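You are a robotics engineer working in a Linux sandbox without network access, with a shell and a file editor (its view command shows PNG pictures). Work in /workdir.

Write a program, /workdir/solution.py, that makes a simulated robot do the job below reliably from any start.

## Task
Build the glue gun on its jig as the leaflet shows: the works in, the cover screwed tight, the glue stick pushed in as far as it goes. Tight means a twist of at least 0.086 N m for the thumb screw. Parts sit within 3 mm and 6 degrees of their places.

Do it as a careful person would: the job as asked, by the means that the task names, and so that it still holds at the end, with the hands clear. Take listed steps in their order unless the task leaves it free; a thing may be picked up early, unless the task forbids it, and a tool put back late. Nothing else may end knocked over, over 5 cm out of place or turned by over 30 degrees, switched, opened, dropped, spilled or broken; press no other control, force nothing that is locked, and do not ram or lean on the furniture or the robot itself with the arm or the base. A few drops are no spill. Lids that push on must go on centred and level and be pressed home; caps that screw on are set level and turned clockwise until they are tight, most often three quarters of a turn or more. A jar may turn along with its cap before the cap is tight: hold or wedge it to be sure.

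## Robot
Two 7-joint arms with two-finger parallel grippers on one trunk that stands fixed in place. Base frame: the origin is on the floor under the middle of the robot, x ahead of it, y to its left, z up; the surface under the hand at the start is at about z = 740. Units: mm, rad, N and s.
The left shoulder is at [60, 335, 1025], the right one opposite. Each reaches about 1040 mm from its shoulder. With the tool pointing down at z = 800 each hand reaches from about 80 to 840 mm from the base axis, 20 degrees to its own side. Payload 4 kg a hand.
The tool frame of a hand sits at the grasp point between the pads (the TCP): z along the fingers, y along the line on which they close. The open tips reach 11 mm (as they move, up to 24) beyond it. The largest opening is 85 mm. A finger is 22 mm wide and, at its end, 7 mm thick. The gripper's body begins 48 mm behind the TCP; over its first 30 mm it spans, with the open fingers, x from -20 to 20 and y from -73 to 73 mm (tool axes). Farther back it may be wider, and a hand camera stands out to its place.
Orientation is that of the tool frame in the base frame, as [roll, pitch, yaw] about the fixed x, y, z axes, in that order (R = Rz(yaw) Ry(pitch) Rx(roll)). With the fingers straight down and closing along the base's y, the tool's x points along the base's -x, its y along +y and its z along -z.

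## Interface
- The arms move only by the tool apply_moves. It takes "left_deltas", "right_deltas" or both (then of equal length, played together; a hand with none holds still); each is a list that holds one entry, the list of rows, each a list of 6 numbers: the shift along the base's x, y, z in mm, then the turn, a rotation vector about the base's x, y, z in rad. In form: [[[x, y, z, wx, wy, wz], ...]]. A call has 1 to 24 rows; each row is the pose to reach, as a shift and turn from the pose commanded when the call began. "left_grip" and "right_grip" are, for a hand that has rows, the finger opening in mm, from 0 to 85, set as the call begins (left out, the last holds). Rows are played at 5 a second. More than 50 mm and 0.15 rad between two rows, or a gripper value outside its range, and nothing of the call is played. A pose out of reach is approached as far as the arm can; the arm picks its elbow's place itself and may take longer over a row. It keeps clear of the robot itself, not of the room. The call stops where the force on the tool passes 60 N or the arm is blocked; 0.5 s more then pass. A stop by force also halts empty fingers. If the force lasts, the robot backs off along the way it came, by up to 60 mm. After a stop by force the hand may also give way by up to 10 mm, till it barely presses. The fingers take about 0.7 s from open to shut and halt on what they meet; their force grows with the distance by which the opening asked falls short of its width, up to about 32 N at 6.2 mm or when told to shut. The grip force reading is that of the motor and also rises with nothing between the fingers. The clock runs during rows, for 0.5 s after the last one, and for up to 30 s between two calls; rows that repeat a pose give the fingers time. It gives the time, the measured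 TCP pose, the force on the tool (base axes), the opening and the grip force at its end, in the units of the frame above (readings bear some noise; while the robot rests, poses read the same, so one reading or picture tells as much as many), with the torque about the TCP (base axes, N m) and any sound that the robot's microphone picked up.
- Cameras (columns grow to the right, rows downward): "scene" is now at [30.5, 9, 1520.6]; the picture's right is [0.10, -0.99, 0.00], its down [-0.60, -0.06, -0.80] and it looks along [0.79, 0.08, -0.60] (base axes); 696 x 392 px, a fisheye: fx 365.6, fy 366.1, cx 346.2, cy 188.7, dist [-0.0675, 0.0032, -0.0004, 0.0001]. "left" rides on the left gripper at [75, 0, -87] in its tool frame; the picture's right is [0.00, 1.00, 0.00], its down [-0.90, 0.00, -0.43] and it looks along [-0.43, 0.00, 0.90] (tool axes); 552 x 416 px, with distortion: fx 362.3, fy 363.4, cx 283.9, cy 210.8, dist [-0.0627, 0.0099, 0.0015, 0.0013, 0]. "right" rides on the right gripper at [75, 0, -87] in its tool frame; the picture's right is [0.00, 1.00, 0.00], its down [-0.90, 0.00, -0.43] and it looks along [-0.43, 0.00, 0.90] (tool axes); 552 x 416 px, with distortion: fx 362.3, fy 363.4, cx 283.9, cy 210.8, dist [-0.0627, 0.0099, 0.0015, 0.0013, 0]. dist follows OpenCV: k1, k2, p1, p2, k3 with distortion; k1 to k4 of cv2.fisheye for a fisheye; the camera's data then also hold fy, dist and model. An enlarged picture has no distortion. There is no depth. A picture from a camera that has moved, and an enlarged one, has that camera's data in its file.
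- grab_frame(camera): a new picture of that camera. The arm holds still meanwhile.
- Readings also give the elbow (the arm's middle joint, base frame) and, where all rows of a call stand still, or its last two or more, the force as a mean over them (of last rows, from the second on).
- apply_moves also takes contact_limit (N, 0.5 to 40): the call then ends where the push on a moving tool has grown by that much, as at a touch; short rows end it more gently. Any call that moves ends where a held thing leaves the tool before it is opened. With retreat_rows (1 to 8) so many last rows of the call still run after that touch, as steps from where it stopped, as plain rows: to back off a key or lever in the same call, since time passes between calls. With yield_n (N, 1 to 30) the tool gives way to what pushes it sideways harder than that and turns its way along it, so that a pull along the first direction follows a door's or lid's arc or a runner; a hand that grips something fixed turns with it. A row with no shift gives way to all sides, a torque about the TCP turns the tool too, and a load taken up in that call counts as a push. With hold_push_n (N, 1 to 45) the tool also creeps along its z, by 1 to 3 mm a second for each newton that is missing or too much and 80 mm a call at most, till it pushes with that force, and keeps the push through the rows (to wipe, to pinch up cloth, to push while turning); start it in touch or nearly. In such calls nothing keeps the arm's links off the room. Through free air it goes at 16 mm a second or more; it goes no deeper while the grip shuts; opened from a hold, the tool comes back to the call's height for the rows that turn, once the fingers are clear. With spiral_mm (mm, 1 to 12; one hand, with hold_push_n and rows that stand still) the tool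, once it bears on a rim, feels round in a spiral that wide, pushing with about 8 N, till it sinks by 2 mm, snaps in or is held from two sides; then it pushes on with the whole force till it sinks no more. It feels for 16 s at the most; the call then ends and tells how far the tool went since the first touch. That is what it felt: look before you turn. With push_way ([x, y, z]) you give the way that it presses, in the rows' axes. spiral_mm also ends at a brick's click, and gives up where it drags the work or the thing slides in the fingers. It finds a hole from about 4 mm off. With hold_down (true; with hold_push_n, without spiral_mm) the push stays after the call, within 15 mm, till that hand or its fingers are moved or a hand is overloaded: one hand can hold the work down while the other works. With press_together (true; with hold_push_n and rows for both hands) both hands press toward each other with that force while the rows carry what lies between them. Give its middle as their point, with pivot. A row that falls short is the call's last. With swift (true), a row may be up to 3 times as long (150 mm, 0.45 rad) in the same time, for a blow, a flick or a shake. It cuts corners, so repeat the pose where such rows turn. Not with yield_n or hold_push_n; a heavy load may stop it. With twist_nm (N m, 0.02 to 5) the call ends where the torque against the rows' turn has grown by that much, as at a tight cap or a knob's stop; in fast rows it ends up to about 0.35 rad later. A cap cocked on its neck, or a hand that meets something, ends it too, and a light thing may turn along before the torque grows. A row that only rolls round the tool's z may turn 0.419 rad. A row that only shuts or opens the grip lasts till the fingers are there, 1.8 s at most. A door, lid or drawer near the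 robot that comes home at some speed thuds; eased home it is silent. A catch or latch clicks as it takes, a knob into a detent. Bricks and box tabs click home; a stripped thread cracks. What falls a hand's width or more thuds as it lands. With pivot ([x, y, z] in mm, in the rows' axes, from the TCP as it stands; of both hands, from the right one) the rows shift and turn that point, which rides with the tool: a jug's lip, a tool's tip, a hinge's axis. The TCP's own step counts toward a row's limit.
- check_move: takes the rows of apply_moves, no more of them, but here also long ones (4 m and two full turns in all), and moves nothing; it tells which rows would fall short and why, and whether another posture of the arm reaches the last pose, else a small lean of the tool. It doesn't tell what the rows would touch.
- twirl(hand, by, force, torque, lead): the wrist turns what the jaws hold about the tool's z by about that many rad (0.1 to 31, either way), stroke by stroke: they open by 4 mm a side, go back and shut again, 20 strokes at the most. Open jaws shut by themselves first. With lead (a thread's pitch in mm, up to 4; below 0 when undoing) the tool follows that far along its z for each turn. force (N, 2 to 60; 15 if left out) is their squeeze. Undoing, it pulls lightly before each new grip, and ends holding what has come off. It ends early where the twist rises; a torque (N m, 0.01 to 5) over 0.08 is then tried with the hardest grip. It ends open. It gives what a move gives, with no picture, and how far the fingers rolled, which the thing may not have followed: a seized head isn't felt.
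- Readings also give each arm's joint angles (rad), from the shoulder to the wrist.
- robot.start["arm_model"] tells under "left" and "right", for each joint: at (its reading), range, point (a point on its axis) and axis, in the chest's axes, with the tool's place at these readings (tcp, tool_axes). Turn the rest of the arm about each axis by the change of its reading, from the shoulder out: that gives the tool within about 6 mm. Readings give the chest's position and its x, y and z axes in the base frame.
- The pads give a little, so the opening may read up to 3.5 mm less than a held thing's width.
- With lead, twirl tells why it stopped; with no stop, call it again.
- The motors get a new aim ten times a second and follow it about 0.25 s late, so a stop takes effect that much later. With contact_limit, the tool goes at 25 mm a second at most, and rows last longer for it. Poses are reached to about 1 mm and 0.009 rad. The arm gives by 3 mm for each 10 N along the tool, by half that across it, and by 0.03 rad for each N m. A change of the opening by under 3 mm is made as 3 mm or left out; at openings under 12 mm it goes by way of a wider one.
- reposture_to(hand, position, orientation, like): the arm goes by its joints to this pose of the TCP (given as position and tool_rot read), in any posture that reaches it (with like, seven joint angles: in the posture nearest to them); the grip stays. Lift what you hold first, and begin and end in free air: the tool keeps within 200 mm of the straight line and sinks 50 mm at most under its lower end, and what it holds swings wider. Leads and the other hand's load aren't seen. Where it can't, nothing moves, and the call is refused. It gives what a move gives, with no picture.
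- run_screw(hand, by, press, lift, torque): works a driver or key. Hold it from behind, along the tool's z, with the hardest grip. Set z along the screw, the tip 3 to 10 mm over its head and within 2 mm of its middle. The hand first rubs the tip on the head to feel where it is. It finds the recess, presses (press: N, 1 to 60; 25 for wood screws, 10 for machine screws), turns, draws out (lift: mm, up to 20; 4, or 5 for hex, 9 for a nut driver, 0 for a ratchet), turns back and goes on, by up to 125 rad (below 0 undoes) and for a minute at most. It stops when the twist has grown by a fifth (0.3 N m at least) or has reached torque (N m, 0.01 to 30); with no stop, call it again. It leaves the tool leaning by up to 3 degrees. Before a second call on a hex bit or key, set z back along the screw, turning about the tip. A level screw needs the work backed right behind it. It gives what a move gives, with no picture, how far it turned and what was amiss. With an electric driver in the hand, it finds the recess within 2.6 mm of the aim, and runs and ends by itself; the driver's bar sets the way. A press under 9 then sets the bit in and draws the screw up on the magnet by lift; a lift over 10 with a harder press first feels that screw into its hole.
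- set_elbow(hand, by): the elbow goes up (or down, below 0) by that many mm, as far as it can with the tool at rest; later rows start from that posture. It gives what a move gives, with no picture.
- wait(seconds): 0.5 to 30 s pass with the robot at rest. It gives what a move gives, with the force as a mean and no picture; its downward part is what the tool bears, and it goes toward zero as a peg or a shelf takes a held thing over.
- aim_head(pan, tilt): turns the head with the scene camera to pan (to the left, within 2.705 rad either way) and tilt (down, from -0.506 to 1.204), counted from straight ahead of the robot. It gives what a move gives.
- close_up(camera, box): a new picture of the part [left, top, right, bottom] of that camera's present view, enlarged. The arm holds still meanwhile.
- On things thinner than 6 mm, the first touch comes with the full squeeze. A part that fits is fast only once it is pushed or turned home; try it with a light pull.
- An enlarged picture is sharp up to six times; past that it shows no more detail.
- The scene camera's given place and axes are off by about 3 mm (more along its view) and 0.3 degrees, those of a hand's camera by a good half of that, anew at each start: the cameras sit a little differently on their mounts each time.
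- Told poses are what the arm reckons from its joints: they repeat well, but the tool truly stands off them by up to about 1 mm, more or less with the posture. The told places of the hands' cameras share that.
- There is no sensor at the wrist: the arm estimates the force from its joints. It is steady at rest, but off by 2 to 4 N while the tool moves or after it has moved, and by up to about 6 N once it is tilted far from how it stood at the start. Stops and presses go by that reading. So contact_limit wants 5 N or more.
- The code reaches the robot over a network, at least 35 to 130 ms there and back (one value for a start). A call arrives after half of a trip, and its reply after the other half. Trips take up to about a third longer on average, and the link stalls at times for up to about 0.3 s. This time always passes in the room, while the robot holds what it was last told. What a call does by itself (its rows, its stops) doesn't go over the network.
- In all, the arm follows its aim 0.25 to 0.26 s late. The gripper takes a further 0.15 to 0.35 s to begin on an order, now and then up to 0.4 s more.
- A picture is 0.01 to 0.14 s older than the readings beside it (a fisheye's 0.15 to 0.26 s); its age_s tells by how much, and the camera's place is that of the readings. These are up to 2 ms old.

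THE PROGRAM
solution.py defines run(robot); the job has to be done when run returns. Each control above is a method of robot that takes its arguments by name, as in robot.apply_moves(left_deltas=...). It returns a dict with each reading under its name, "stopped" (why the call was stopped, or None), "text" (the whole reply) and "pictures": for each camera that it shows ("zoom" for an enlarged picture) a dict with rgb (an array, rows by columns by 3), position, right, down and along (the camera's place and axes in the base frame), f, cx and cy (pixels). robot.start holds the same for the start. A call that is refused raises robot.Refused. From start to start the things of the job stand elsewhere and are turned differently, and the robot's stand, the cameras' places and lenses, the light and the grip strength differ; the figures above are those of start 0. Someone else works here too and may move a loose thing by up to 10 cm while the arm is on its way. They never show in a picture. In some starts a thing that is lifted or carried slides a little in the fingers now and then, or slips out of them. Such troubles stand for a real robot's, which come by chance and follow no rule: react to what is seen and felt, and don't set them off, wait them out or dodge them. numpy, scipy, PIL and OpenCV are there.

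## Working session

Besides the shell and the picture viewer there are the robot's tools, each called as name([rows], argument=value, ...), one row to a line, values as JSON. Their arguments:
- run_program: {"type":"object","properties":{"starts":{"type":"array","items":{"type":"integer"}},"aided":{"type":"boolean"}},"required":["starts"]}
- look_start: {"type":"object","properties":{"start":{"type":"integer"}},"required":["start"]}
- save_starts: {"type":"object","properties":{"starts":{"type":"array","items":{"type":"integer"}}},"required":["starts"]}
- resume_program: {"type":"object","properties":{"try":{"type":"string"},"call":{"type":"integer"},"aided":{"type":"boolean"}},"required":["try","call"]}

Start 0 reads:
time: 0.0
left_position: [482.9, 249.6, 1075.4]
left_tool_rot: [-3.14, 0.001, -3.141]
left_wrist_force: [0.0, 0.0, 0.0]
left_ft_torque: [0.0, 0.0, 0.0]
left_width: 85.2
left_grasp_force: 0.0
left_joint angles: [-0.086, 0.312, -0.38, 1.414, 0.115, 1.435, 2.847]
left_elbow: [186.0, 347.0, 1426.0]
right_position: [505.8, -199.0, 1050.5]
right_tool_rot: [-3.141, 0.0, -3.141]
right_wrist_force: [0.0, 0.0, 0.0]
right_ft_torque: [0.0, 0.0, 0.0]
right_width: 85.2
right_grasp_force: 0.0
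right_joint angles: [-0.274, 0.539, -0.958, 1.349, 0.436, 1.471, 2.485]
right_elbow: [261.1, -395.2, 1389.0]
chest position: [0.1, 0.0, 1024.7]
chest axes: [[1.0, 0.0, 0.0], [0.0, 1.0, 0.0], [0.0, 0.0, 1.0]]
head pan, tilt: [0.103, 0.646]
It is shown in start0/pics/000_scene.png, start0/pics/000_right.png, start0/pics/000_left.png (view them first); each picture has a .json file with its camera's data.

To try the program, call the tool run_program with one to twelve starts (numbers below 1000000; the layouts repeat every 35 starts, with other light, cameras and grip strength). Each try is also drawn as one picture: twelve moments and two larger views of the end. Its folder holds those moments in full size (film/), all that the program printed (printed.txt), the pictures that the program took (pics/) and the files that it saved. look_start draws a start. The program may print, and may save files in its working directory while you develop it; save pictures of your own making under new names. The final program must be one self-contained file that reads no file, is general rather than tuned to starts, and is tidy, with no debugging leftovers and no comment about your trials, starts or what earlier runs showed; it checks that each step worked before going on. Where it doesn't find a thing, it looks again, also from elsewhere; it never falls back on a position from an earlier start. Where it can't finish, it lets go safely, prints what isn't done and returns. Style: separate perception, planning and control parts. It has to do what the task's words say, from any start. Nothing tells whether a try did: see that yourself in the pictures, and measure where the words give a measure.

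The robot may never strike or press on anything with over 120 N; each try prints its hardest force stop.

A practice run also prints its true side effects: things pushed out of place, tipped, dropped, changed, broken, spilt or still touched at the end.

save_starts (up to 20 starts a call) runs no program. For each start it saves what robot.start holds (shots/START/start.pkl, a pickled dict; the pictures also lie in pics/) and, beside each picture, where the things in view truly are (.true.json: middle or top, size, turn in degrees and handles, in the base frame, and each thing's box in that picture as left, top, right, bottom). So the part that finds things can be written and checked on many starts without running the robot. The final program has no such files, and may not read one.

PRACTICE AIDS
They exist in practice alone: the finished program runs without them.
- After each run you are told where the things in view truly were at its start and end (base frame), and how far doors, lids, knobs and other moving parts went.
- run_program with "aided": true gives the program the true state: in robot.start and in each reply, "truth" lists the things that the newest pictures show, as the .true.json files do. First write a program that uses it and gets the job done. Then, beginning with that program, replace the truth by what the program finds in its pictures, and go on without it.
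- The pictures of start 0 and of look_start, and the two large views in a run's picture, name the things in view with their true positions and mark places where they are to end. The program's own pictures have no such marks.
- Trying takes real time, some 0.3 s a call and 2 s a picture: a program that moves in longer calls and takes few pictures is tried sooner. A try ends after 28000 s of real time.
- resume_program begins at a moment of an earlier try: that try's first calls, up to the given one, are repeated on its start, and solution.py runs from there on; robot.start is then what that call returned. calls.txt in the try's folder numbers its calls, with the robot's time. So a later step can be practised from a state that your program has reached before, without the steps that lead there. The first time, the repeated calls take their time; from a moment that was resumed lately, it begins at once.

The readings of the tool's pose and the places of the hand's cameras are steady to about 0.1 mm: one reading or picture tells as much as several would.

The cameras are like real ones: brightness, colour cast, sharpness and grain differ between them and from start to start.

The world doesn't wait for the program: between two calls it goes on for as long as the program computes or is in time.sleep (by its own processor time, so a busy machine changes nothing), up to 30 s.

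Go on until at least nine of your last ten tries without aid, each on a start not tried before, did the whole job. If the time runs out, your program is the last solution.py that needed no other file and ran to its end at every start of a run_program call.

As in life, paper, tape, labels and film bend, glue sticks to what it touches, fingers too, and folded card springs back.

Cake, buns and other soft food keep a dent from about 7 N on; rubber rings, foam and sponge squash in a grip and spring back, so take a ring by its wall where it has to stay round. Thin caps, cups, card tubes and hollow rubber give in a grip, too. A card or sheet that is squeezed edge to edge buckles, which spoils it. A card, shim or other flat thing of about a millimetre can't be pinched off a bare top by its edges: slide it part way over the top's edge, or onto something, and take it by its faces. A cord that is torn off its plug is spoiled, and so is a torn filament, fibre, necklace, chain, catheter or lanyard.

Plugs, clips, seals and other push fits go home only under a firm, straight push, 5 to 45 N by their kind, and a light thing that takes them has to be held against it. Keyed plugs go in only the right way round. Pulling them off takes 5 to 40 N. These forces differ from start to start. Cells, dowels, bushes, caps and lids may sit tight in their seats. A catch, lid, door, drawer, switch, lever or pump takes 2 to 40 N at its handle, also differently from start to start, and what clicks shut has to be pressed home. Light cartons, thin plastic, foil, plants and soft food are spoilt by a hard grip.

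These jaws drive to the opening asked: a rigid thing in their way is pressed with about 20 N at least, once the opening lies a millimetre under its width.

```bash
cd /workdir; ls -laR . | head -50; cat start0/pics/*.json; nproc; python3 --version
```

```text
.:
total 16
drwxr-xr-x  4 agent agent 4096 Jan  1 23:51 .
drwxr-xr-x 22 root  root  4096 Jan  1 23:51 ..
drwxr-xr-x  2 agent agent 4096 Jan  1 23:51 pics
drwxr-xr-x  3 agent agent 4096 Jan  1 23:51 start0

./pics:
total 8
drwxr-xr-x 2 agent agent 4096 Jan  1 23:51 .
drwxr-xr-x 4 agent agent 4096 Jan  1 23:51 ..

./start0:
total 12
drwxr-xr-x 3 agent agent 4096 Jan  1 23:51 .
drwxr-xr-x 4 agent agent 4096 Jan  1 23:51 ..
drwxr-xr-x 2 agent agent 4096 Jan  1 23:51 pics

./start0/pics:
total 1036
drwxr-xr-x 2 agent agent   4096 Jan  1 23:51 .
drwxr-xr-x 3 agent agent   4096 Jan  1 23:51 ..
-rw-r--r-- 1 agent agent    270 Jan  1  1970 000_left.json
-rw-r--r-- 1 agent agent 281825 Jan  1  1970 000_left.png
-rw-r--r-- 1 agent agent    270 Jan  1  1970 000_right.json
-rw-r--r-- 1 agent agent 323709 Jan  1  1970 000_right.png
-rw-r--r-- 1 agent agent    269 Jan  1  1970 000_scene.json
-rw-r--r-- 1 agent agent 429313 Jan  1  1970 000_scene.png
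{"position": [406.7, 250.0, 1162.1], "right": [-0.0028, 1.0, 0.0001], "down": [0.9018, 0.0024, 0.4321], "along": [0.4321, 0.0013, -0.9018], "f": 362.3, "cx": 283.9, "cy": 210.8, "fy": 363.4, "dist": [-0.0627, 0.0099, 0.0015, 0.0013, 0], "model": "radial", "age_s": 0.05}{"position": [432.1, -199.5, 1139.4], "right": [-0.0014, 1.0, 0.0015], "down": [0.9024, 0.0006, 0.431], "along": [0.431, 0.0019, -0.9024], "f": 362.3, "cx": 283.9, "cy": 210.8, "fy": 363.4, "dist": [-0.0627, 0.0099, 0.0015, 0.0013, 0], "model": "radial", "age_s": 0.043}{"position": [30.5, 9.0, 1520.6], "right": [0.1034, -0.9946, 0.0], "down": [-0.5988, -0.0623, -0.7985], "along": [0.7942, 0.0826, -0.602], "f": 365.6, "cx": 346.2, "cy": 188.7, "fy": 366.1, "dist": [-0.0675, 0.0032, -0.0004, 0.0001], "model": "fisheye", "age_s": 0.174}2
Python 3.13.15
```

View /workdir/start0/pics/000_scene.png

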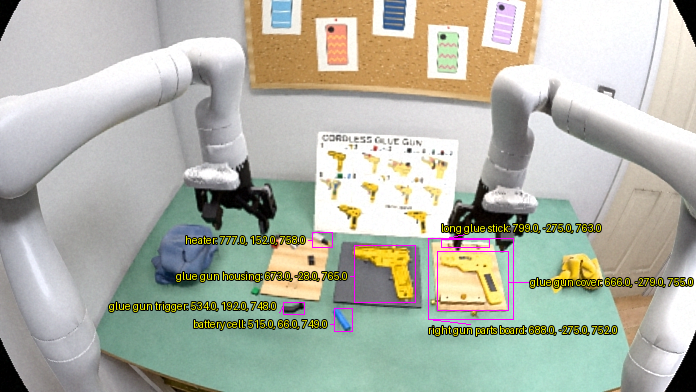

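View /workdir/start0/pics/000_right.png

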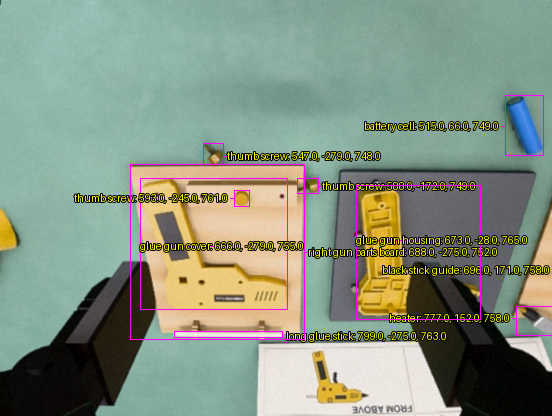

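View /workdir/start0/pics/000_left.png

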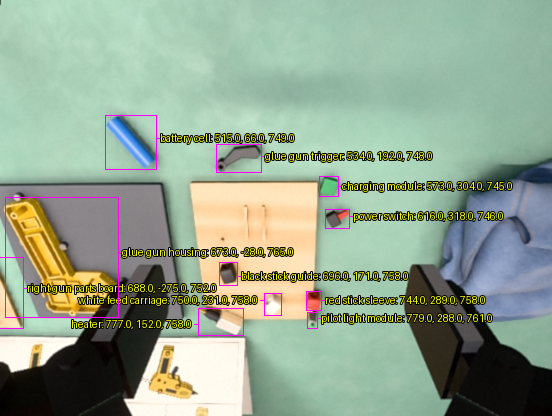

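save_starts(starts=[0,1,2,3,4,5,6,7,8,9,10,11,12,13,14,15,16,17,18,19])

```text
shots/0: start.pkl, pics/000_scene.true.json, pics/000_right.true.json, pics/000_left.true.json
shots/1: start.pkl, pics/000_scene.true.json, pics/000_right.true.json, pics/000_left.true.json
shots/2: start.pkl, pics/000_scene.true.json, pics/000_right.true.json, pics/000_left.true.json
shots/3: start.pkl, pics/000_scene.true.json, pics/000_right.true.json, pics/000_left.true.json
shots/4: start.pkl, pics/000_scene.true.json, pics/000_right.true.json, pics/000_left.true.json
shots/5: start.pkl, pics/000_scene.true.json, pics/000_right.true.json, pics/000_left.true.json
shots/6: start.pkl, pics/000_scene.true.json, pics/000_right.true.json, pics/000_left.true.json
shots/7: start.pkl, pics/000_scene.true.json, pics/000_right.true.json, pics/000_left.true.json
shots/8: start.pkl, pics/000_scene.true.json, pics/000_right.true.json, pics/000_left.true.json
shots/9: start.pkl, pics/000_scene.true.json, pics/000_right.true.json, pics/000_left.true.json
shots/10: start.pkl, pics/000_scene.true.json, pics/000_right.true.json, pics/000_left.true.json
shots/11: start.pkl, pics/000_scene.true.json, pics/000_right.true.json, pics/000_left.true.json
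shots/12: start.pkl, pics/000_scene.true.json, pics/000_right.true.json, pics/000_left.true.json
shots/13: start.pkl, pics/000_scene.true.json, pics/000_right.true.json, pics/000_left.true.json
shots/14: start.pkl, pics/000_scene.true.json, pics/000_right.true.json, pics/000_left.true.json
shots/15: start.pkl, pics/000_scene.true.json, pics/000_right.true.json, pics/000_left.true.json
shots/16: start.pkl, pics/000_scene.true.json, pics/000_right.true.json, pics/000_left.true.json
shots/17: start.pkl, pics/000_scene.true.json, pics/000_right.true.json, pics/000_left.true.json
shots/18: start.pkl, pics/000_scene.true.json, pics/000_right.true.json, pics/000_left.true.json
shots/19: start.pkl, pics/000_scene.true.json, pics/000_right.true.json, pics/000_left.true.json
```

look_start(start=1)

```text
time: 0.0
left_position: [443.8, 119.9, 1036.2]
left_tool_rot: [-3.141, 0.002, -3.141]
left_wrist_force: [0.0, 0.0, 0.0]
left_ft_torque: [0.0, 0.0, 0.0]
left_width: 85.1
left_grasp_force: 0.2
left_joint angles: [0.159, 0.365, -0.489, 1.489, 0.173, 1.33, 2.48]
left_elbow: [206.0, 313.1, 1419.0]
right_position: [480.5, -253.3, 1005.7]
right_tool_rot: [-3.141, 0.0, -3.14]
right_wrist_force: [0.0, 0.0, 0.0]
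right_ft_torque: [0.0, 0.0, 0.0]
right_width: 85.1
right_grasp_force: 0.0
right_joint angles: [-0.56, 0.602, -1.22, 1.58, 0.574, 1.367, 2.421]
right_elbow: [252.9, -461.9, 1374.9]
chest position: [-0.2, 0.0, 1024.8]
chest axes: [[1.0, 0.0004, 0.0], [-0.0004, 1.0, 0.0], [0.0, 0.0, 1.0]]
head pan, tilt: [-0.112, 0.71]
pictures: runs/002_start1/pics/000_scene.png, runs/002_start1/pics/000_right.png, runs/002_start1/pics/000_left.png
```

```bash
cd /workdir; ls shots/0 shots/0/pics; cat shots/0/pics/000_scene.true.json; echo; cat shots/0/pics/000_left.true.json; echo; cat shots/0/pics/000_right.true.json; python3 -c "
import pickle
d=pickle.load(open('shots/0/start.pkl','rb'))
for k,v in d.items():
    if k=='pictures':
        for kk,vv in v.items(): print(kk,{a:(b if a!='rgb' else b.shape) for a,b in vv.items()})
    else: print(k,repr(v))
"; pip list 2>/dev/null; free -g
```

```text
shots/0:
pics
start.pkl

shots/0/pics:
000_left.json
000_left.png
000_left.true.json
000_right.json
000_right.png
000_right.true.json
000_scene.json
000_scene.png
000_scene.true.json
{"time_s": 0.0, "things": [{"name": "heater", "centre": [777.0, 152.0, 758.0], "size": [69.0, 20.0, 20.0], "yaw": 60.0, "tilt": 0, "foot_top_z": [748.0, 768.0], "box": [312, 232, 332, 247]}, {"name": "red stick sleeve", "centre": [744.0, 289.0, 758.0], "size": [18.0, 18.0, 20.0], "yaw": 174.0, "tilt": 0, "foot_top_z": [748.0, 768.0]}, {"name": "white feed carriage", "centre": [750.0, 231.0, 758.0], "size": [16.0, 22.0, 20.0], "yaw": 49.0, "tilt": 0, "foot_top_z": [748.0, 768.0]}, {"name": "black stick guide", "centre": [696.0, 171.0, 758.0], "size": [22.0, 18.0, 20.0], "yaw": 14.0, "tilt": 0, "foot_top_z": [748.0, 768.0]}, {"name": "glue gun trigger", "centre": [534.0, 192.0, 748.0], "size": [24.0, 56.0, 18.0],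 "yaw": -168.0, "tilt": 3, "foot_top_z": [738.0, 759.0], "box": [283, 302, 304, 314]}, {"name": "power switch", "centre": [616.0, 318.0, 746.0], "size": [18.0, 12.0, 28.0], "yaw": -149.0, "tilt": 90, "foot_top_z": [740.0, 752.0]}, {"name": "pilot light module", "centre": [779.0, 288.0, 761.0], "size": [11.0, 11.0, 27.0], "yaw": 73.0, "tilt": 0, "foot_top_z": [748.0, 775.0]}, {"name": "battery cell", "centre": [515.0, 66.0, 749.0], "size": [18.0, 65.0, 18.0], "yaw": 125.0, "tilt": 0, "foot_top_z": [740.0, 758.0], "box": [334, 308, 352, 331]}, {"name": "charging module", "centre": [573.0, 304.0, 745.0], "size": [20.0, 10.0, 18.0], "yaw": 164.0, "tilt": 90, "foot_top_z": [740.0, 750.0]}, {"name": "glue gun cover", "centre": [666.0, -279.0, 755.0], "size": [167.0, 178.0, 15.0], "yaw": -90.0, "tilt": 0, "foot_top_z": [748.0, 763.0], "box": [437, 251, 508, 310]}, {"name": "long glue stick", "centre": [799.0, -275.0, 763.0], "size": [150.0, 7.0, 7.0], "yaw": -90.0, "tilt": 8, "foot_top_z": [760.0, 767.0], "box": [441, 239, 489, 247]}, {"name": "thumb screw", "centre": [588.0, -172.0, 749.0], "size": [16.0, 16.0, 23.0], "yaw": 166.0, "tilt": 98, "foot_top_z": [738.0, 761.0]}, {"name": "thumb screw", "centre": [593.0, -245.0, 761.0], "size": [16.0, 16.0, 23.0], "yaw": -90.0, "tilt": 0, "foot_top_z": [750.0, 773.0]}, {"name": "thumb screw", "centre": [547.0, -279.0, 748.0], "size": [16.0, 16.0, 23.0], "yaw": -144.0, "tilt": 90, "foot_top_z": [740.0, 756.0]}, {"name": "right gun parts board", "centre": [688.0, -275.0, 752.0], "size": [200.0, 250.0, 24.0], "yaw": -90.0, "tilt": 0, "foot_top_z": [740.0, 764.0], "box": [428, 238, 513, 319]}, {"name": "glue gun housing", "centre": [673.0, -28.0, 765.0], "size": [167.0, 178.0, 26.0], "yaw": -90.0, "tilt": 0, "foot_top_z": [752.0, 777.0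], "box": [354, 245, 415, 302]}]}
{"time_s": 0.0, "things": [{"name": "heater", "centre": [777.0, 152.0, 758.0], "size": [69.0, 20.0, 20.0], "yaw": 60.0, "tilt": 0, "foot_top_z": [748.0, 768.0], "box": [198, 308, 243, 335]}, {"name": "red stick sleeve", "centre": [744.0, 289.0, 758.0], "size": [18.0, 18.0, 20.0], "yaw": 174.0, "tilt": 0, "foot_top_z": [748.0, 768.0], "box": [306, 291, 321, 310]}, {"name": "white feed carriage", "centre": [750.0, 231.0, 758.0], "size": [16.0, 22.0, 20.0], "yaw": 49.0, "tilt": 0, "foot_top_z": [748.0, 768.0], "box": [264, 293, 281, 315]}, {"name": "black stick guide", "centre": [696.0, 171.0, 758.0], "size": [22.0, 18.0, 20.0], "yaw": 14.0, "tilt": 0, "foot_top_z": [748.0, 768.0], "box": [219, 262, 237, 285]}, {"name": "glue gun trigger", "centre": [534.0, 192.0, 748.0], "size": [24.0, 56.0, 18.0], "yaw": -168.0, "tilt": 3, "foot_top_z": [738.0, 759.0], "box": [216, 144, 261, 172]}, {"name": "power switch", "centre": [616.0, 318.0, 746.0], "size": [18.0, 12.0, 28.0], "yaw": -149.0, "tilt": 90, "foot_top_z": [740.0, 752.0], "box": [325, 209, 349, 228]}, {"name": "pilot light module", "centre": [779.0, 288.0, 761.0], "size": [11.0, 11.0, 27.0], "yaw": 73.0, "tilt": 0, "foot_top_z": [748.0, 775.0], "box": [307, 312, 317, 328]}, {"name": "battery cell", "centre": [515.0, 66.0, 749.0], "size": [18.0, 65.0, 18.0], "yaw": 125.0, "tilt": 0, "foot_top_z": [740.0, 758.0], "box": [105, 115, 156, 169]}, {"name": "charging module", "centre": [573.0, 304.0, 745.0], "size": [20.0, 10.0, 18.0], "yaw": 164.0, "tilt": 90, "foot_top_z": [740.0, 750.0], "box": [319, 176, 338, 196]}, {"name": "glue gun cover", "centre": [666.0, -279.0, 755.0], "size": [167.0, 178.0, 15.0], "yaw": -90.0, "tilt": 0, "foot_top_z": [748.0, 763.0]}, {"name": "long glue stick", "centre":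 [799.0, -275.0, 763.0], "size": [150.0, 7.0, 7.0], "yaw": -90.0, "tilt": 8, "foot_top_z": [760.0, 767.0]}, {"name": "thumb screw", "centre": [588.0, -172.0, 749.0], "size": [16.0, 16.0, 23.0], "yaw": 166.0, "tilt": 98, "foot_top_z": [738.0, 761.0]}, {"name": "thumb screw", "centre": [593.0, -245.0, 761.0], "size": [16.0, 16.0, 23.0], "yaw": -90.0, "tilt": 0, "foot_top_z": [750.0, 773.0]}, {"name": "thumb screw", "centre": [547.0, -279.0, 748.0], "size": [16.0, 16.0, 23.0], "yaw": -144.0, "tilt": 90, "foot_top_z": [740.0, 756.0]}, {"name": "right gun parts board", "centre": [688.0, -275.0, 752.0], "size": [200.0, 250.0, 24.0], "yaw": -90.0, "tilt": 0, "foot_top_z": [740.0, 764.0], "box": [-6, 257, 23, 328]}, {"name": "glue gun housing", "centre": [673.0, -28.0, 765.0], "size": [167.0, 178.0, 26.0], "yaw": -90.0, "tilt": 0, "foot_top_z": [752.0, 777.0], "box": [5, 197, 118, 317]}]}
{"time_s": 0.0, "things": [{"name": "heater", "centre": [777.0, 152.0, 758.0], "size": [69.0, 20.0, 20.0], "yaw": 60.0, "tilt": 0, "foot_top_z": [748.0, 768.0], "box": [516, 306, 560, 335]}, {"name": "red stick sleeve", "centre": [744.0, 289.0, 758.0], "size": [18.0, 18.0, 20.0], "yaw": 174.0, "tilt": 0, "foot_top_z": [748.0, 768.0]}, {"name": "white feed carriage", "centre": [750.0, 231.0, 758.0], "size": [16.0, 22.0, 20.0], "yaw": 49.0, "tilt": 0, "foot_top_z": [748.0, 768.0]}, {"name": "black stick guide", "centre": [696.0, 171.0, 758.0], "size": [22.0, 18.0, 20.0], "yaw": 14.0, "tilt": 0, "foot_top_z": [748.0, 768.0], "box": [555, 256, 575, 280]}, {"name": "glue gun trigger", "centre": [534.0, 192.0, 748.0], "size": [24.0, 56.0, 18.0], "yaw": -168.0, "tilt": 3, "foot_top_z": [738.0, 759.0]}, {"name": "power switch", "centre": [616.0, 318.0, 746.0], "size": [18.0, 12.0, 28.0], "yaw": -149.0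, "tilt": 90, "foot_top_z": [740.0, 752.0]}, {"name": "pilot light module", "centre": [779.0, 288.0, 761.0], "size": [11.0, 11.0, 27.0], "yaw": 73.0, "tilt": 0, "foot_top_z": [748.0, 775.0]}, {"name": "battery cell", "centre": [515.0, 66.0, 749.0], "size": [18.0, 65.0, 18.0], "yaw": 125.0, "tilt": 0, "foot_top_z": [740.0, 758.0], "box": [505, 95, 543, 155]}, {"name": "charging module", "centre": [573.0, 304.0, 745.0], "size": [20.0, 10.0, 18.0], "yaw": 164.0, "tilt": 90, "foot_top_z": [740.0, 750.0]}, {"name": "glue gun cover", "centre": [666.0, -279.0, 755.0], "size": [167.0, 178.0, 15.0], "yaw": -90.0, "tilt": 0, "foot_top_z": [748.0, 763.0], "box": [140, 178, 287, 309]}, {"name": "long glue stick", "centre": [799.0, -275.0, 763.0], "size": [150.0, 7.0, 7.0], "yaw": -90.0, "tilt": 8, "foot_top_z": [760.0, 767.0], "box": [174, 331, 282, 337]}, {"name": "thumb screw", "centre": [588.0, -172.0, 749.0], "size": [16.0, 16.0, 23.0], "yaw": 166.0, "tilt": 98, "foot_top_z": [738.0, 761.0], "box": [297, 178, 318, 193]}, {"name": "thumb screw", "centre": [593.0, -245.0, 761.0], "size": [16.0, 16.0, 23.0], "yaw": -90.0, "tilt": 0, "foot_top_z": [750.0, 773.0], "box": [234, 190, 249, 206]}, {"name": "thumb screw", "centre": [547.0, -279.0, 748.0], "size": [16.0, 16.0, 23.0], "yaw": -144.0, "tilt": 90, "foot_top_z": [740.0, 756.0], "box": [203, 143, 223, 164]}, {"name": "right gun parts board", "centre": [688.0, -275.0, 752.0], "size": [200.0, 250.0, 24.0], "yaw": -90.0, "tilt": 0, "foot_top_z": [740.0, 764.0], "box": [130, 164, 304, 339]}, {"name": "glue gun housing", "centre": [673.0, -28.0, 765.0], "size": [167.0, 178.0, 26.0], "yaw": -90.0, "tilt": 0, "foot_top_z": [752.0, 777.0], "box": [356, 185, 480, 319]}]}stopped None
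text 'time: 0.0\nleft_position: [482.9, 249.6, 1075.4]\nleft_tool_rot: [-3.14, 0.001, -3.141]\nleft_wrist_force: [0.0, 0.0, 0.0]\nleft_ft_torque: [0.0, 0.0, 0.0]\nleft_width: 85.2\nleft_grasp_force: 0.0\nleft_joint angles: [-0.086, 0.312, -0.38, 1.414, 0.115, 1.435, 2.847]\nleft_elbow: [186.0, 347.0, 1426.0]\nright_position: [505.8, -199.0, 1050.5]\nright_tool_rot: [-3.141, 0.0, -3.141]\nright_wrist_force: [0.0, 0.0, 0.0]\nright_ft_torque: [0.0, 0.0, 0.0]\nright_width: 85.2\nright_grasp_force: 0.0\nright_joint angles: [-0.274, 0.539, -0.958, 1.349, 0.436, 1.471, 2.485]\nright_elbow: [261.1, -395.2, 1389.0]\nchest position: [0.1, 0.0, 1024.7]\nchest axes: [[1.0, 0.0, 0.0], [0.0, 1.0, 0.0], [0.0, 0.0, 1.0]]\nhead pan, tilt: [0.103, 0.646]'
time 0.0
left_position [482.9, 249.6, 1075.4]
left_tool_rot [-3.14, 0.001, -3.141]
left_wrist_force [0.0, 0.0, 0.0]
left_ft_torque [0.0, 0.0, 0.0]
left_width 85.2
left_grasp_force 0.0
left_joint angles [-0.086, 0.312, -0.38, 1.414, 0.115, 1.435, 2.847]
left_elbow [186.0, 347.0, 1426.0]
right_position [505.8, -199.0, 1050.5]
right_tool_rot [-3.141, 0.0, -3.141]
right_wrist_force [0.0, 0.0, 0.0]
right_ft_torque [0.0, 0.0, 0.0]
right_width 85.2
right_grasp_force 0.0
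right_joint angles [-0.274, 0.539, -0.958, 1.349, 0.436, 1.471, 2.485]
right_elbow [261.1, -395.2, 1389.0]
chest position [0.1, 0.0, 1024.7]
chest axes [[1.0, 0.0, 0.0], [0.0, 1.0, 0.0], [0.0, 0.0, 1.0]]
head pan, tilt [0.103, 0.646]
scene {'position': array([  30.5,    9. , 1520.6]), 'right': array([ 0.1034, -0.9946,  0.    ]), 'down': array([-0.5988, -0.0623, -0.7985]), 'along': array([ 0.7942,  0.0826, -0.602 ]), 'f': 365.6, 'cx': 346.2, 'cy': 188.7, 'fy': 366.1, 'dist': array([-0.0675,  0.0032, -0.0004,  0.0001]), 'model': 'fisheye', 'age_s': 0.174, 'rgb': (392, 696, 3)}
right {'position': array([ 432.1, -199.5, 1139.4]), 'right': array([-0.0014,  1.    ,  0.0015]), 'down': array([9.024e-01, 6.000e-04, 4.310e-01]), 'along': array([ 0.431 ,  0.0019, -0.9024]), 'f': 362.3, 'cx': 283.9, 'cy': 210.8, 'fy': 363.4, 'dist': array([-0.0627,  0.0099,  0.0015,  0.0013,  0.    ]), 'model': 'radial', 'age_s': 0.043, 'rgb': (416, 552, 3)}
left {'position': array([ 406.7,  250. , 1162.1]), 'right': array([-2.8e-03,  1.0e+00,  1.0e-04]), 'down': array([0.9018, 0.0024, 0.4321]), 'along': array([ 0.4321,  0.0013, -0.9018]), 'f': 362.3, 'cx': 283.9, 'cy': 210.8, 'fy': 363.4, 'dist': array([-0.0627,  0.0099,  0.0015,  0.0013,  0.    ]), 'model': 'radial', 'age_s': 0.05, 'rgb': (416, 552, 3)}
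arm_model {'left': {'at': [-0.08517, 0.31206, -0.38013, 1.41424, 0.11449, 1.43518, 2.84716], 'range': [[-3.05433, 3.05433], [-2.19911, 2.19911], [-3.05433, 3.05433], [0.03491, 2.53073], [-3.05433, 3.05433], [-2.04204, 2.04204], [-3.05433, 3.05433]], 'point': [[60.0, 330.0, -128.4], [59.5, 335.4, 0.0], [123.4, 347.2, 200.2], [186.0, 346.6, 401.2], [382.0, 280.7, 374.1], [482.4, 250.2, 360.0], [482.7, 249.8, 192.5]], 'axis': [[0.0, 0.0, -1.0], [-0.085, 0.9964, 0.0], [0.3059, 0.0261, 0.9517], [0.2729, 0.9553, -0.1139], [0.9487, -0.2868, -0.1332], [0.2893, 0.9572, -0.0007], [0.0017, -0.0013, -1.0]], 'slides': [False, False, False, False, False, False, False], 'tcp': [482.9, 249.6, 50.5], 'tool_axes': [[-1.0, -0.0009, -0.0017], [-0.0009, 1.0, -0.0013], [0.0017, -0.0013, -1.0]]}, 'right': {'at': [-0.27471, 0.53896, -0.95888, 1.34931, 0.43598, 1.47114, 2.48465], 'range': [[-3.05433, 3.05433], [-2.19911, 2.19911], [-3.05433, 3.05433], [0.03491, 2.53073], [-3.05433, 3.05433], [-2.04204, 2.04204], [-3.05433, 3.05433]], 'point': [[60.0, -330.0, -128.4], [58.5, -335.2, 0.0], [160.8, -370.6, 180.5], [261.4, -395.2, 363.8], [422.3, -263.8, 345.8], [505.7, -199.3, 335.3], [505.6, -199.1, 167.8]], 'axis': [[0.0, 0.0, 1.0], [0.2712, 0.9625, 0.0], [-0.4941, 0.1392, -0.8582], [-0.5204, 0.7434, 0.4202], [-0.788, -0.6077, 0.0991], [-0.6107, 0.7919, 0.0001], [-0.0003, -0.0003, 1.0]], 'slides': [False, False, False, False, False, False, False], 'tcp': [505.7, -199.0, 25.8], 'tool_axes': [[-1.0, 0.0001, -0.0003], [0.0001, 1.0, 0.0003], [0.0003, 0.0003, -1.0]]}}
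               total        used        free      shared  buff/cache   available
Mem:               3           0           3           0           0           3
Swap:              0           0           0
```

View /workdir/runs/002_start1/pics/000_scene.png

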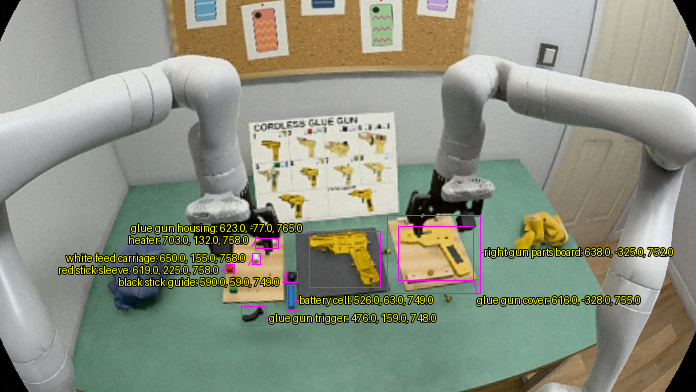

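```bash
cd /workdir; cat > solution.py <<'EOF'
import numpy as np
def run(robot):
    r=robot.close_up(camera="scene", box=[305,125,470,240])
    print(r["text"]); print({k:v for k,v in r["pictures"]["zoom"].items() if k!='rgb'}, r["pictures"]["zoom"]["rgb"].shape)
    for b in ([312,130,392,185],[382,135,462,190],[312,170,392,235],[382,175,462,240],[330,235,430,312],[255,228,345,335],[425,230,520,322]):
        r=robot.close_up(camera="scene", box=b)
        print(r["time"] if "time" in r else None, {k:v for k,v in r["pictures"]["zoom"].items() if k!='rgb'}, r["pictures"]["zoom"]["rgb"].shape)
EOF
```

```text
(no output)
```

run_program(starts=[0], aided=true)

```text
start 0: the program ran to its end; ended at 1 s after 8 calls; force stops 0; side effects: none; picture: runs/003_start0/film.png
truly, at the start (base frame, mm): heater middle [777.0, 152.0, 758.0], turned 60.0 degrees; red stick sleeve middle [744.0, 289.0, 758.0], turned 174.0 degrees; white feed carriage middle [750.0, 231.0, 758.0], turned 49.0 degrees; black stick guide middle [696.0, 171.0, 758.0], turned 14.0 degrees; glue gun trigger middle [534.0, 192.0, 748.0], turned -168.0 degrees; power switch middle [616.0, 318.0, 746.0], turned -149.0 degrees; pilot light module middle [779.0, 288.0, 761.0], turned 73.0 degrees; battery cell middle [515.0, 66.0, 749.0], turned 125.0 degrees; charging module middle [573.0, 304.0, 745.0], turned 164.0 degrees; glue gun cover middle [666.0, -279.0, 755.0], turned -90.0 degrees; long glue stick middle [799.0, -275.0, 763.0], turned -90.0 degrees; thumb screw middle [588.0, -172.0, 749.0], turned 166.0 degrees; thumb screw middle [593.0, -245.0, 761.0], turned -90.0 degrees; thumb screw middle [547.0, -279.0, 748.0], turned -144.0 degrees; right gun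 parts board middle [688.0, -275.0, 752.0], turned -90.0 degrees; glue gun housing middle [673.0, -28.0, 765.0], turned -90.0 degrees
truly, at the end (base frame, mm): heater middle [777.0, 152.0, 758.0], turned 60.0 degrees; red stick sleeve middle [744.0, 289.0, 758.0], turned 174.0 degrees; white feed carriage middle [750.0, 231.0, 758.0], turned 49.0 degrees; black stick guide middle [696.0, 171.0, 758.0], turned 14.0 degrees; glue gun trigger middle [534.0, 192.0, 748.0], turned -168.0 degrees; power switch middle [616.0, 318.0, 746.0], turned -149.0 degrees; pilot light module middle [779.0, 288.0, 761.0], turned 73.0 degrees; battery cell middle [515.0, 66.0, 749.0], turned 125.0 degrees; charging module middle [573.0, 304.0, 745.0], turned 164.0 degrees; glue gun cover middle [666.0, -279.0, 755.0], turned -90.0 degrees; long glue stick middle [799.0, -275.0, 763.0], turned -90.0 degrees; thumb screw middle [588.0, -172.0, 749.0], turned 166.0 degrees; thumb screw middle [593.0, -245.0, 761.0], turned -90.0 degrees; thumb screw middle [547.0, -279.0, 748.0], turned -144.0 degrees; right gun parts board middle [688.0, -275.0, 752.0], turned -90.0 degrees; glue gun housing middle [673.0, -28.0, 765.0], turned -90.0 degrees
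4.01 times; it has an f, cx and cy of its own
{'position': array([  30.5,    9. , 1520.6]), 'right': array([ 0.1034, -0.9946,  0.    ]), 'down': array([-0.5988, -0.0623, -0.7985]), 'along': array([ 0.7942,  0.0826, -0.602 ]), 'f': 1465.5, 'cx': 168.1, 'cy': 374.7, 'age_s': 0.164} (696, 696, 3)
None {'position': array([  30.5,    9. , 1520.6]), 'right': array([ 0.1034, -0.9946,  0.    ]), 'down': array([-0.5988, -0.0623, -0.7985]), 'along': array([ 0.7942,  0.0826, -0.602 ]), 'f': 2596.4, 'cx': 305.5, 'cy': 572.9, 'age_s': 0.194} (696, 696, 3)
None {'position': array([  30.5,    9. , 1520.6]), 'right': array([ 0.1034, -0.9946,  0.    ]), 'down': array([-0.5988, -0.0623, -0.7985]), 'along': array([ 0.7942,  0.0826, -0.602 ]), 'f': 2596.4, 'cx': -212.4, 'cy': 543.3, 'age_s': 0.168} (696, 696, 3)
None {'position': array([  30.5,    9. , 1520.6]), 'right': array([ 0.1034, -0.9946,  0.    ]), 'down': array([-0.5988, -0.0623, -0.7985]), 'along': array([ 0.7942,  0.0826, -0.602 ]), 'f': 2596.4, 'cx': 305.5, 'cy': 248.1, 'age_s': 0.164} (696, 696, 3)
None {'position': array([  30.5,    9. , 1520.6]), 'right': array([ 0.1034, -0.9946,  0.    ]), 'down': array([-0.5988, -0.0623, -0.7985]), 'along': array([ 0.7942,  0.0826, -0.602 ]), 'f': 2596.4, 'cx': -211.8, 'cy': 206.9, 'age_s': 0.171} (696, 696, 3)
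None {'position': array([  30.5,    9. , 1520.6]), 'right': array([ 0.1034, -0.9946,  0.    ]), 'down': array([-0.5988, -0.0623, -0.7985]), 'along': array([ 0.7942,  0.0826, -0.602 ]), 'f': 2382.0, 'cx': 110.6, 'cy': -234.2, 'age_s': 0.177} (696, 696, 3)
None {'position': array([  30.5,    9. , 1520.6]), 'right': array([ 0.1034, -0.9946,  0.    ]), 'down': array([-0.5988, -0.0623, -0.7985]), 'along': array([ 0.7942,  0.0826, -0.602 ]), 'f': 2093.9, 'cx': 638.8, 'cy': -225.6, 'age_s': 0.164} (696, 696, 3)
None {'position': array([  30.5,    9. , 1520.6]), 'right': array([ 0.1034, -0.9946,  0.    ]), 'down': array([-0.5988, -0.0623, -0.7985]), 'along': array([ 0.7942,  0.0826, -0.602 ]), 'f': 2052.5, 'cx': -453.1, 'cy': -211.0, 'age_s': 0.194} (696, 696, 3)
```

```bash
cd /workdir; ls -R runs/003_start0; cat runs/003_start0/calls.txt
```

```text
runs/003_start0:
calls.txt
film
film.png
pics
printed.txt
solution.py

runs/003_start0/film:
00_0s.png
01_0s.png
02_0s.png
03_0s.png
04_0s.png
05_0s.png
06_1s.png
07_1s.png
08_1s.png
09_1s.png
10_1s.png
11_1s.png

runs/003_start0/pics:
000_left.json
000_left.png
000_right.json
000_right.png
000_scene.json
000_scene.png
001_zoom.json
001_zoom.png
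002_zoom.json
002_zoom.png
003_zoom.json
003_zoom.png
004_zoom.json
004_zoom.png
005_zoom.json
005_zoom.png
006_zoom.json
006_zoom.png
007_zoom.json
007_zoom.png
008_zoom.json
008_zoom.png
1 0.1 s close_up
2 0.2 s close_up
3 0.4 s close_up
4 0.5 s close_up
5 0.6 s close_up
6 0.8 s close_up
7 0.9 s close_up
8 1.0 s close_up
```

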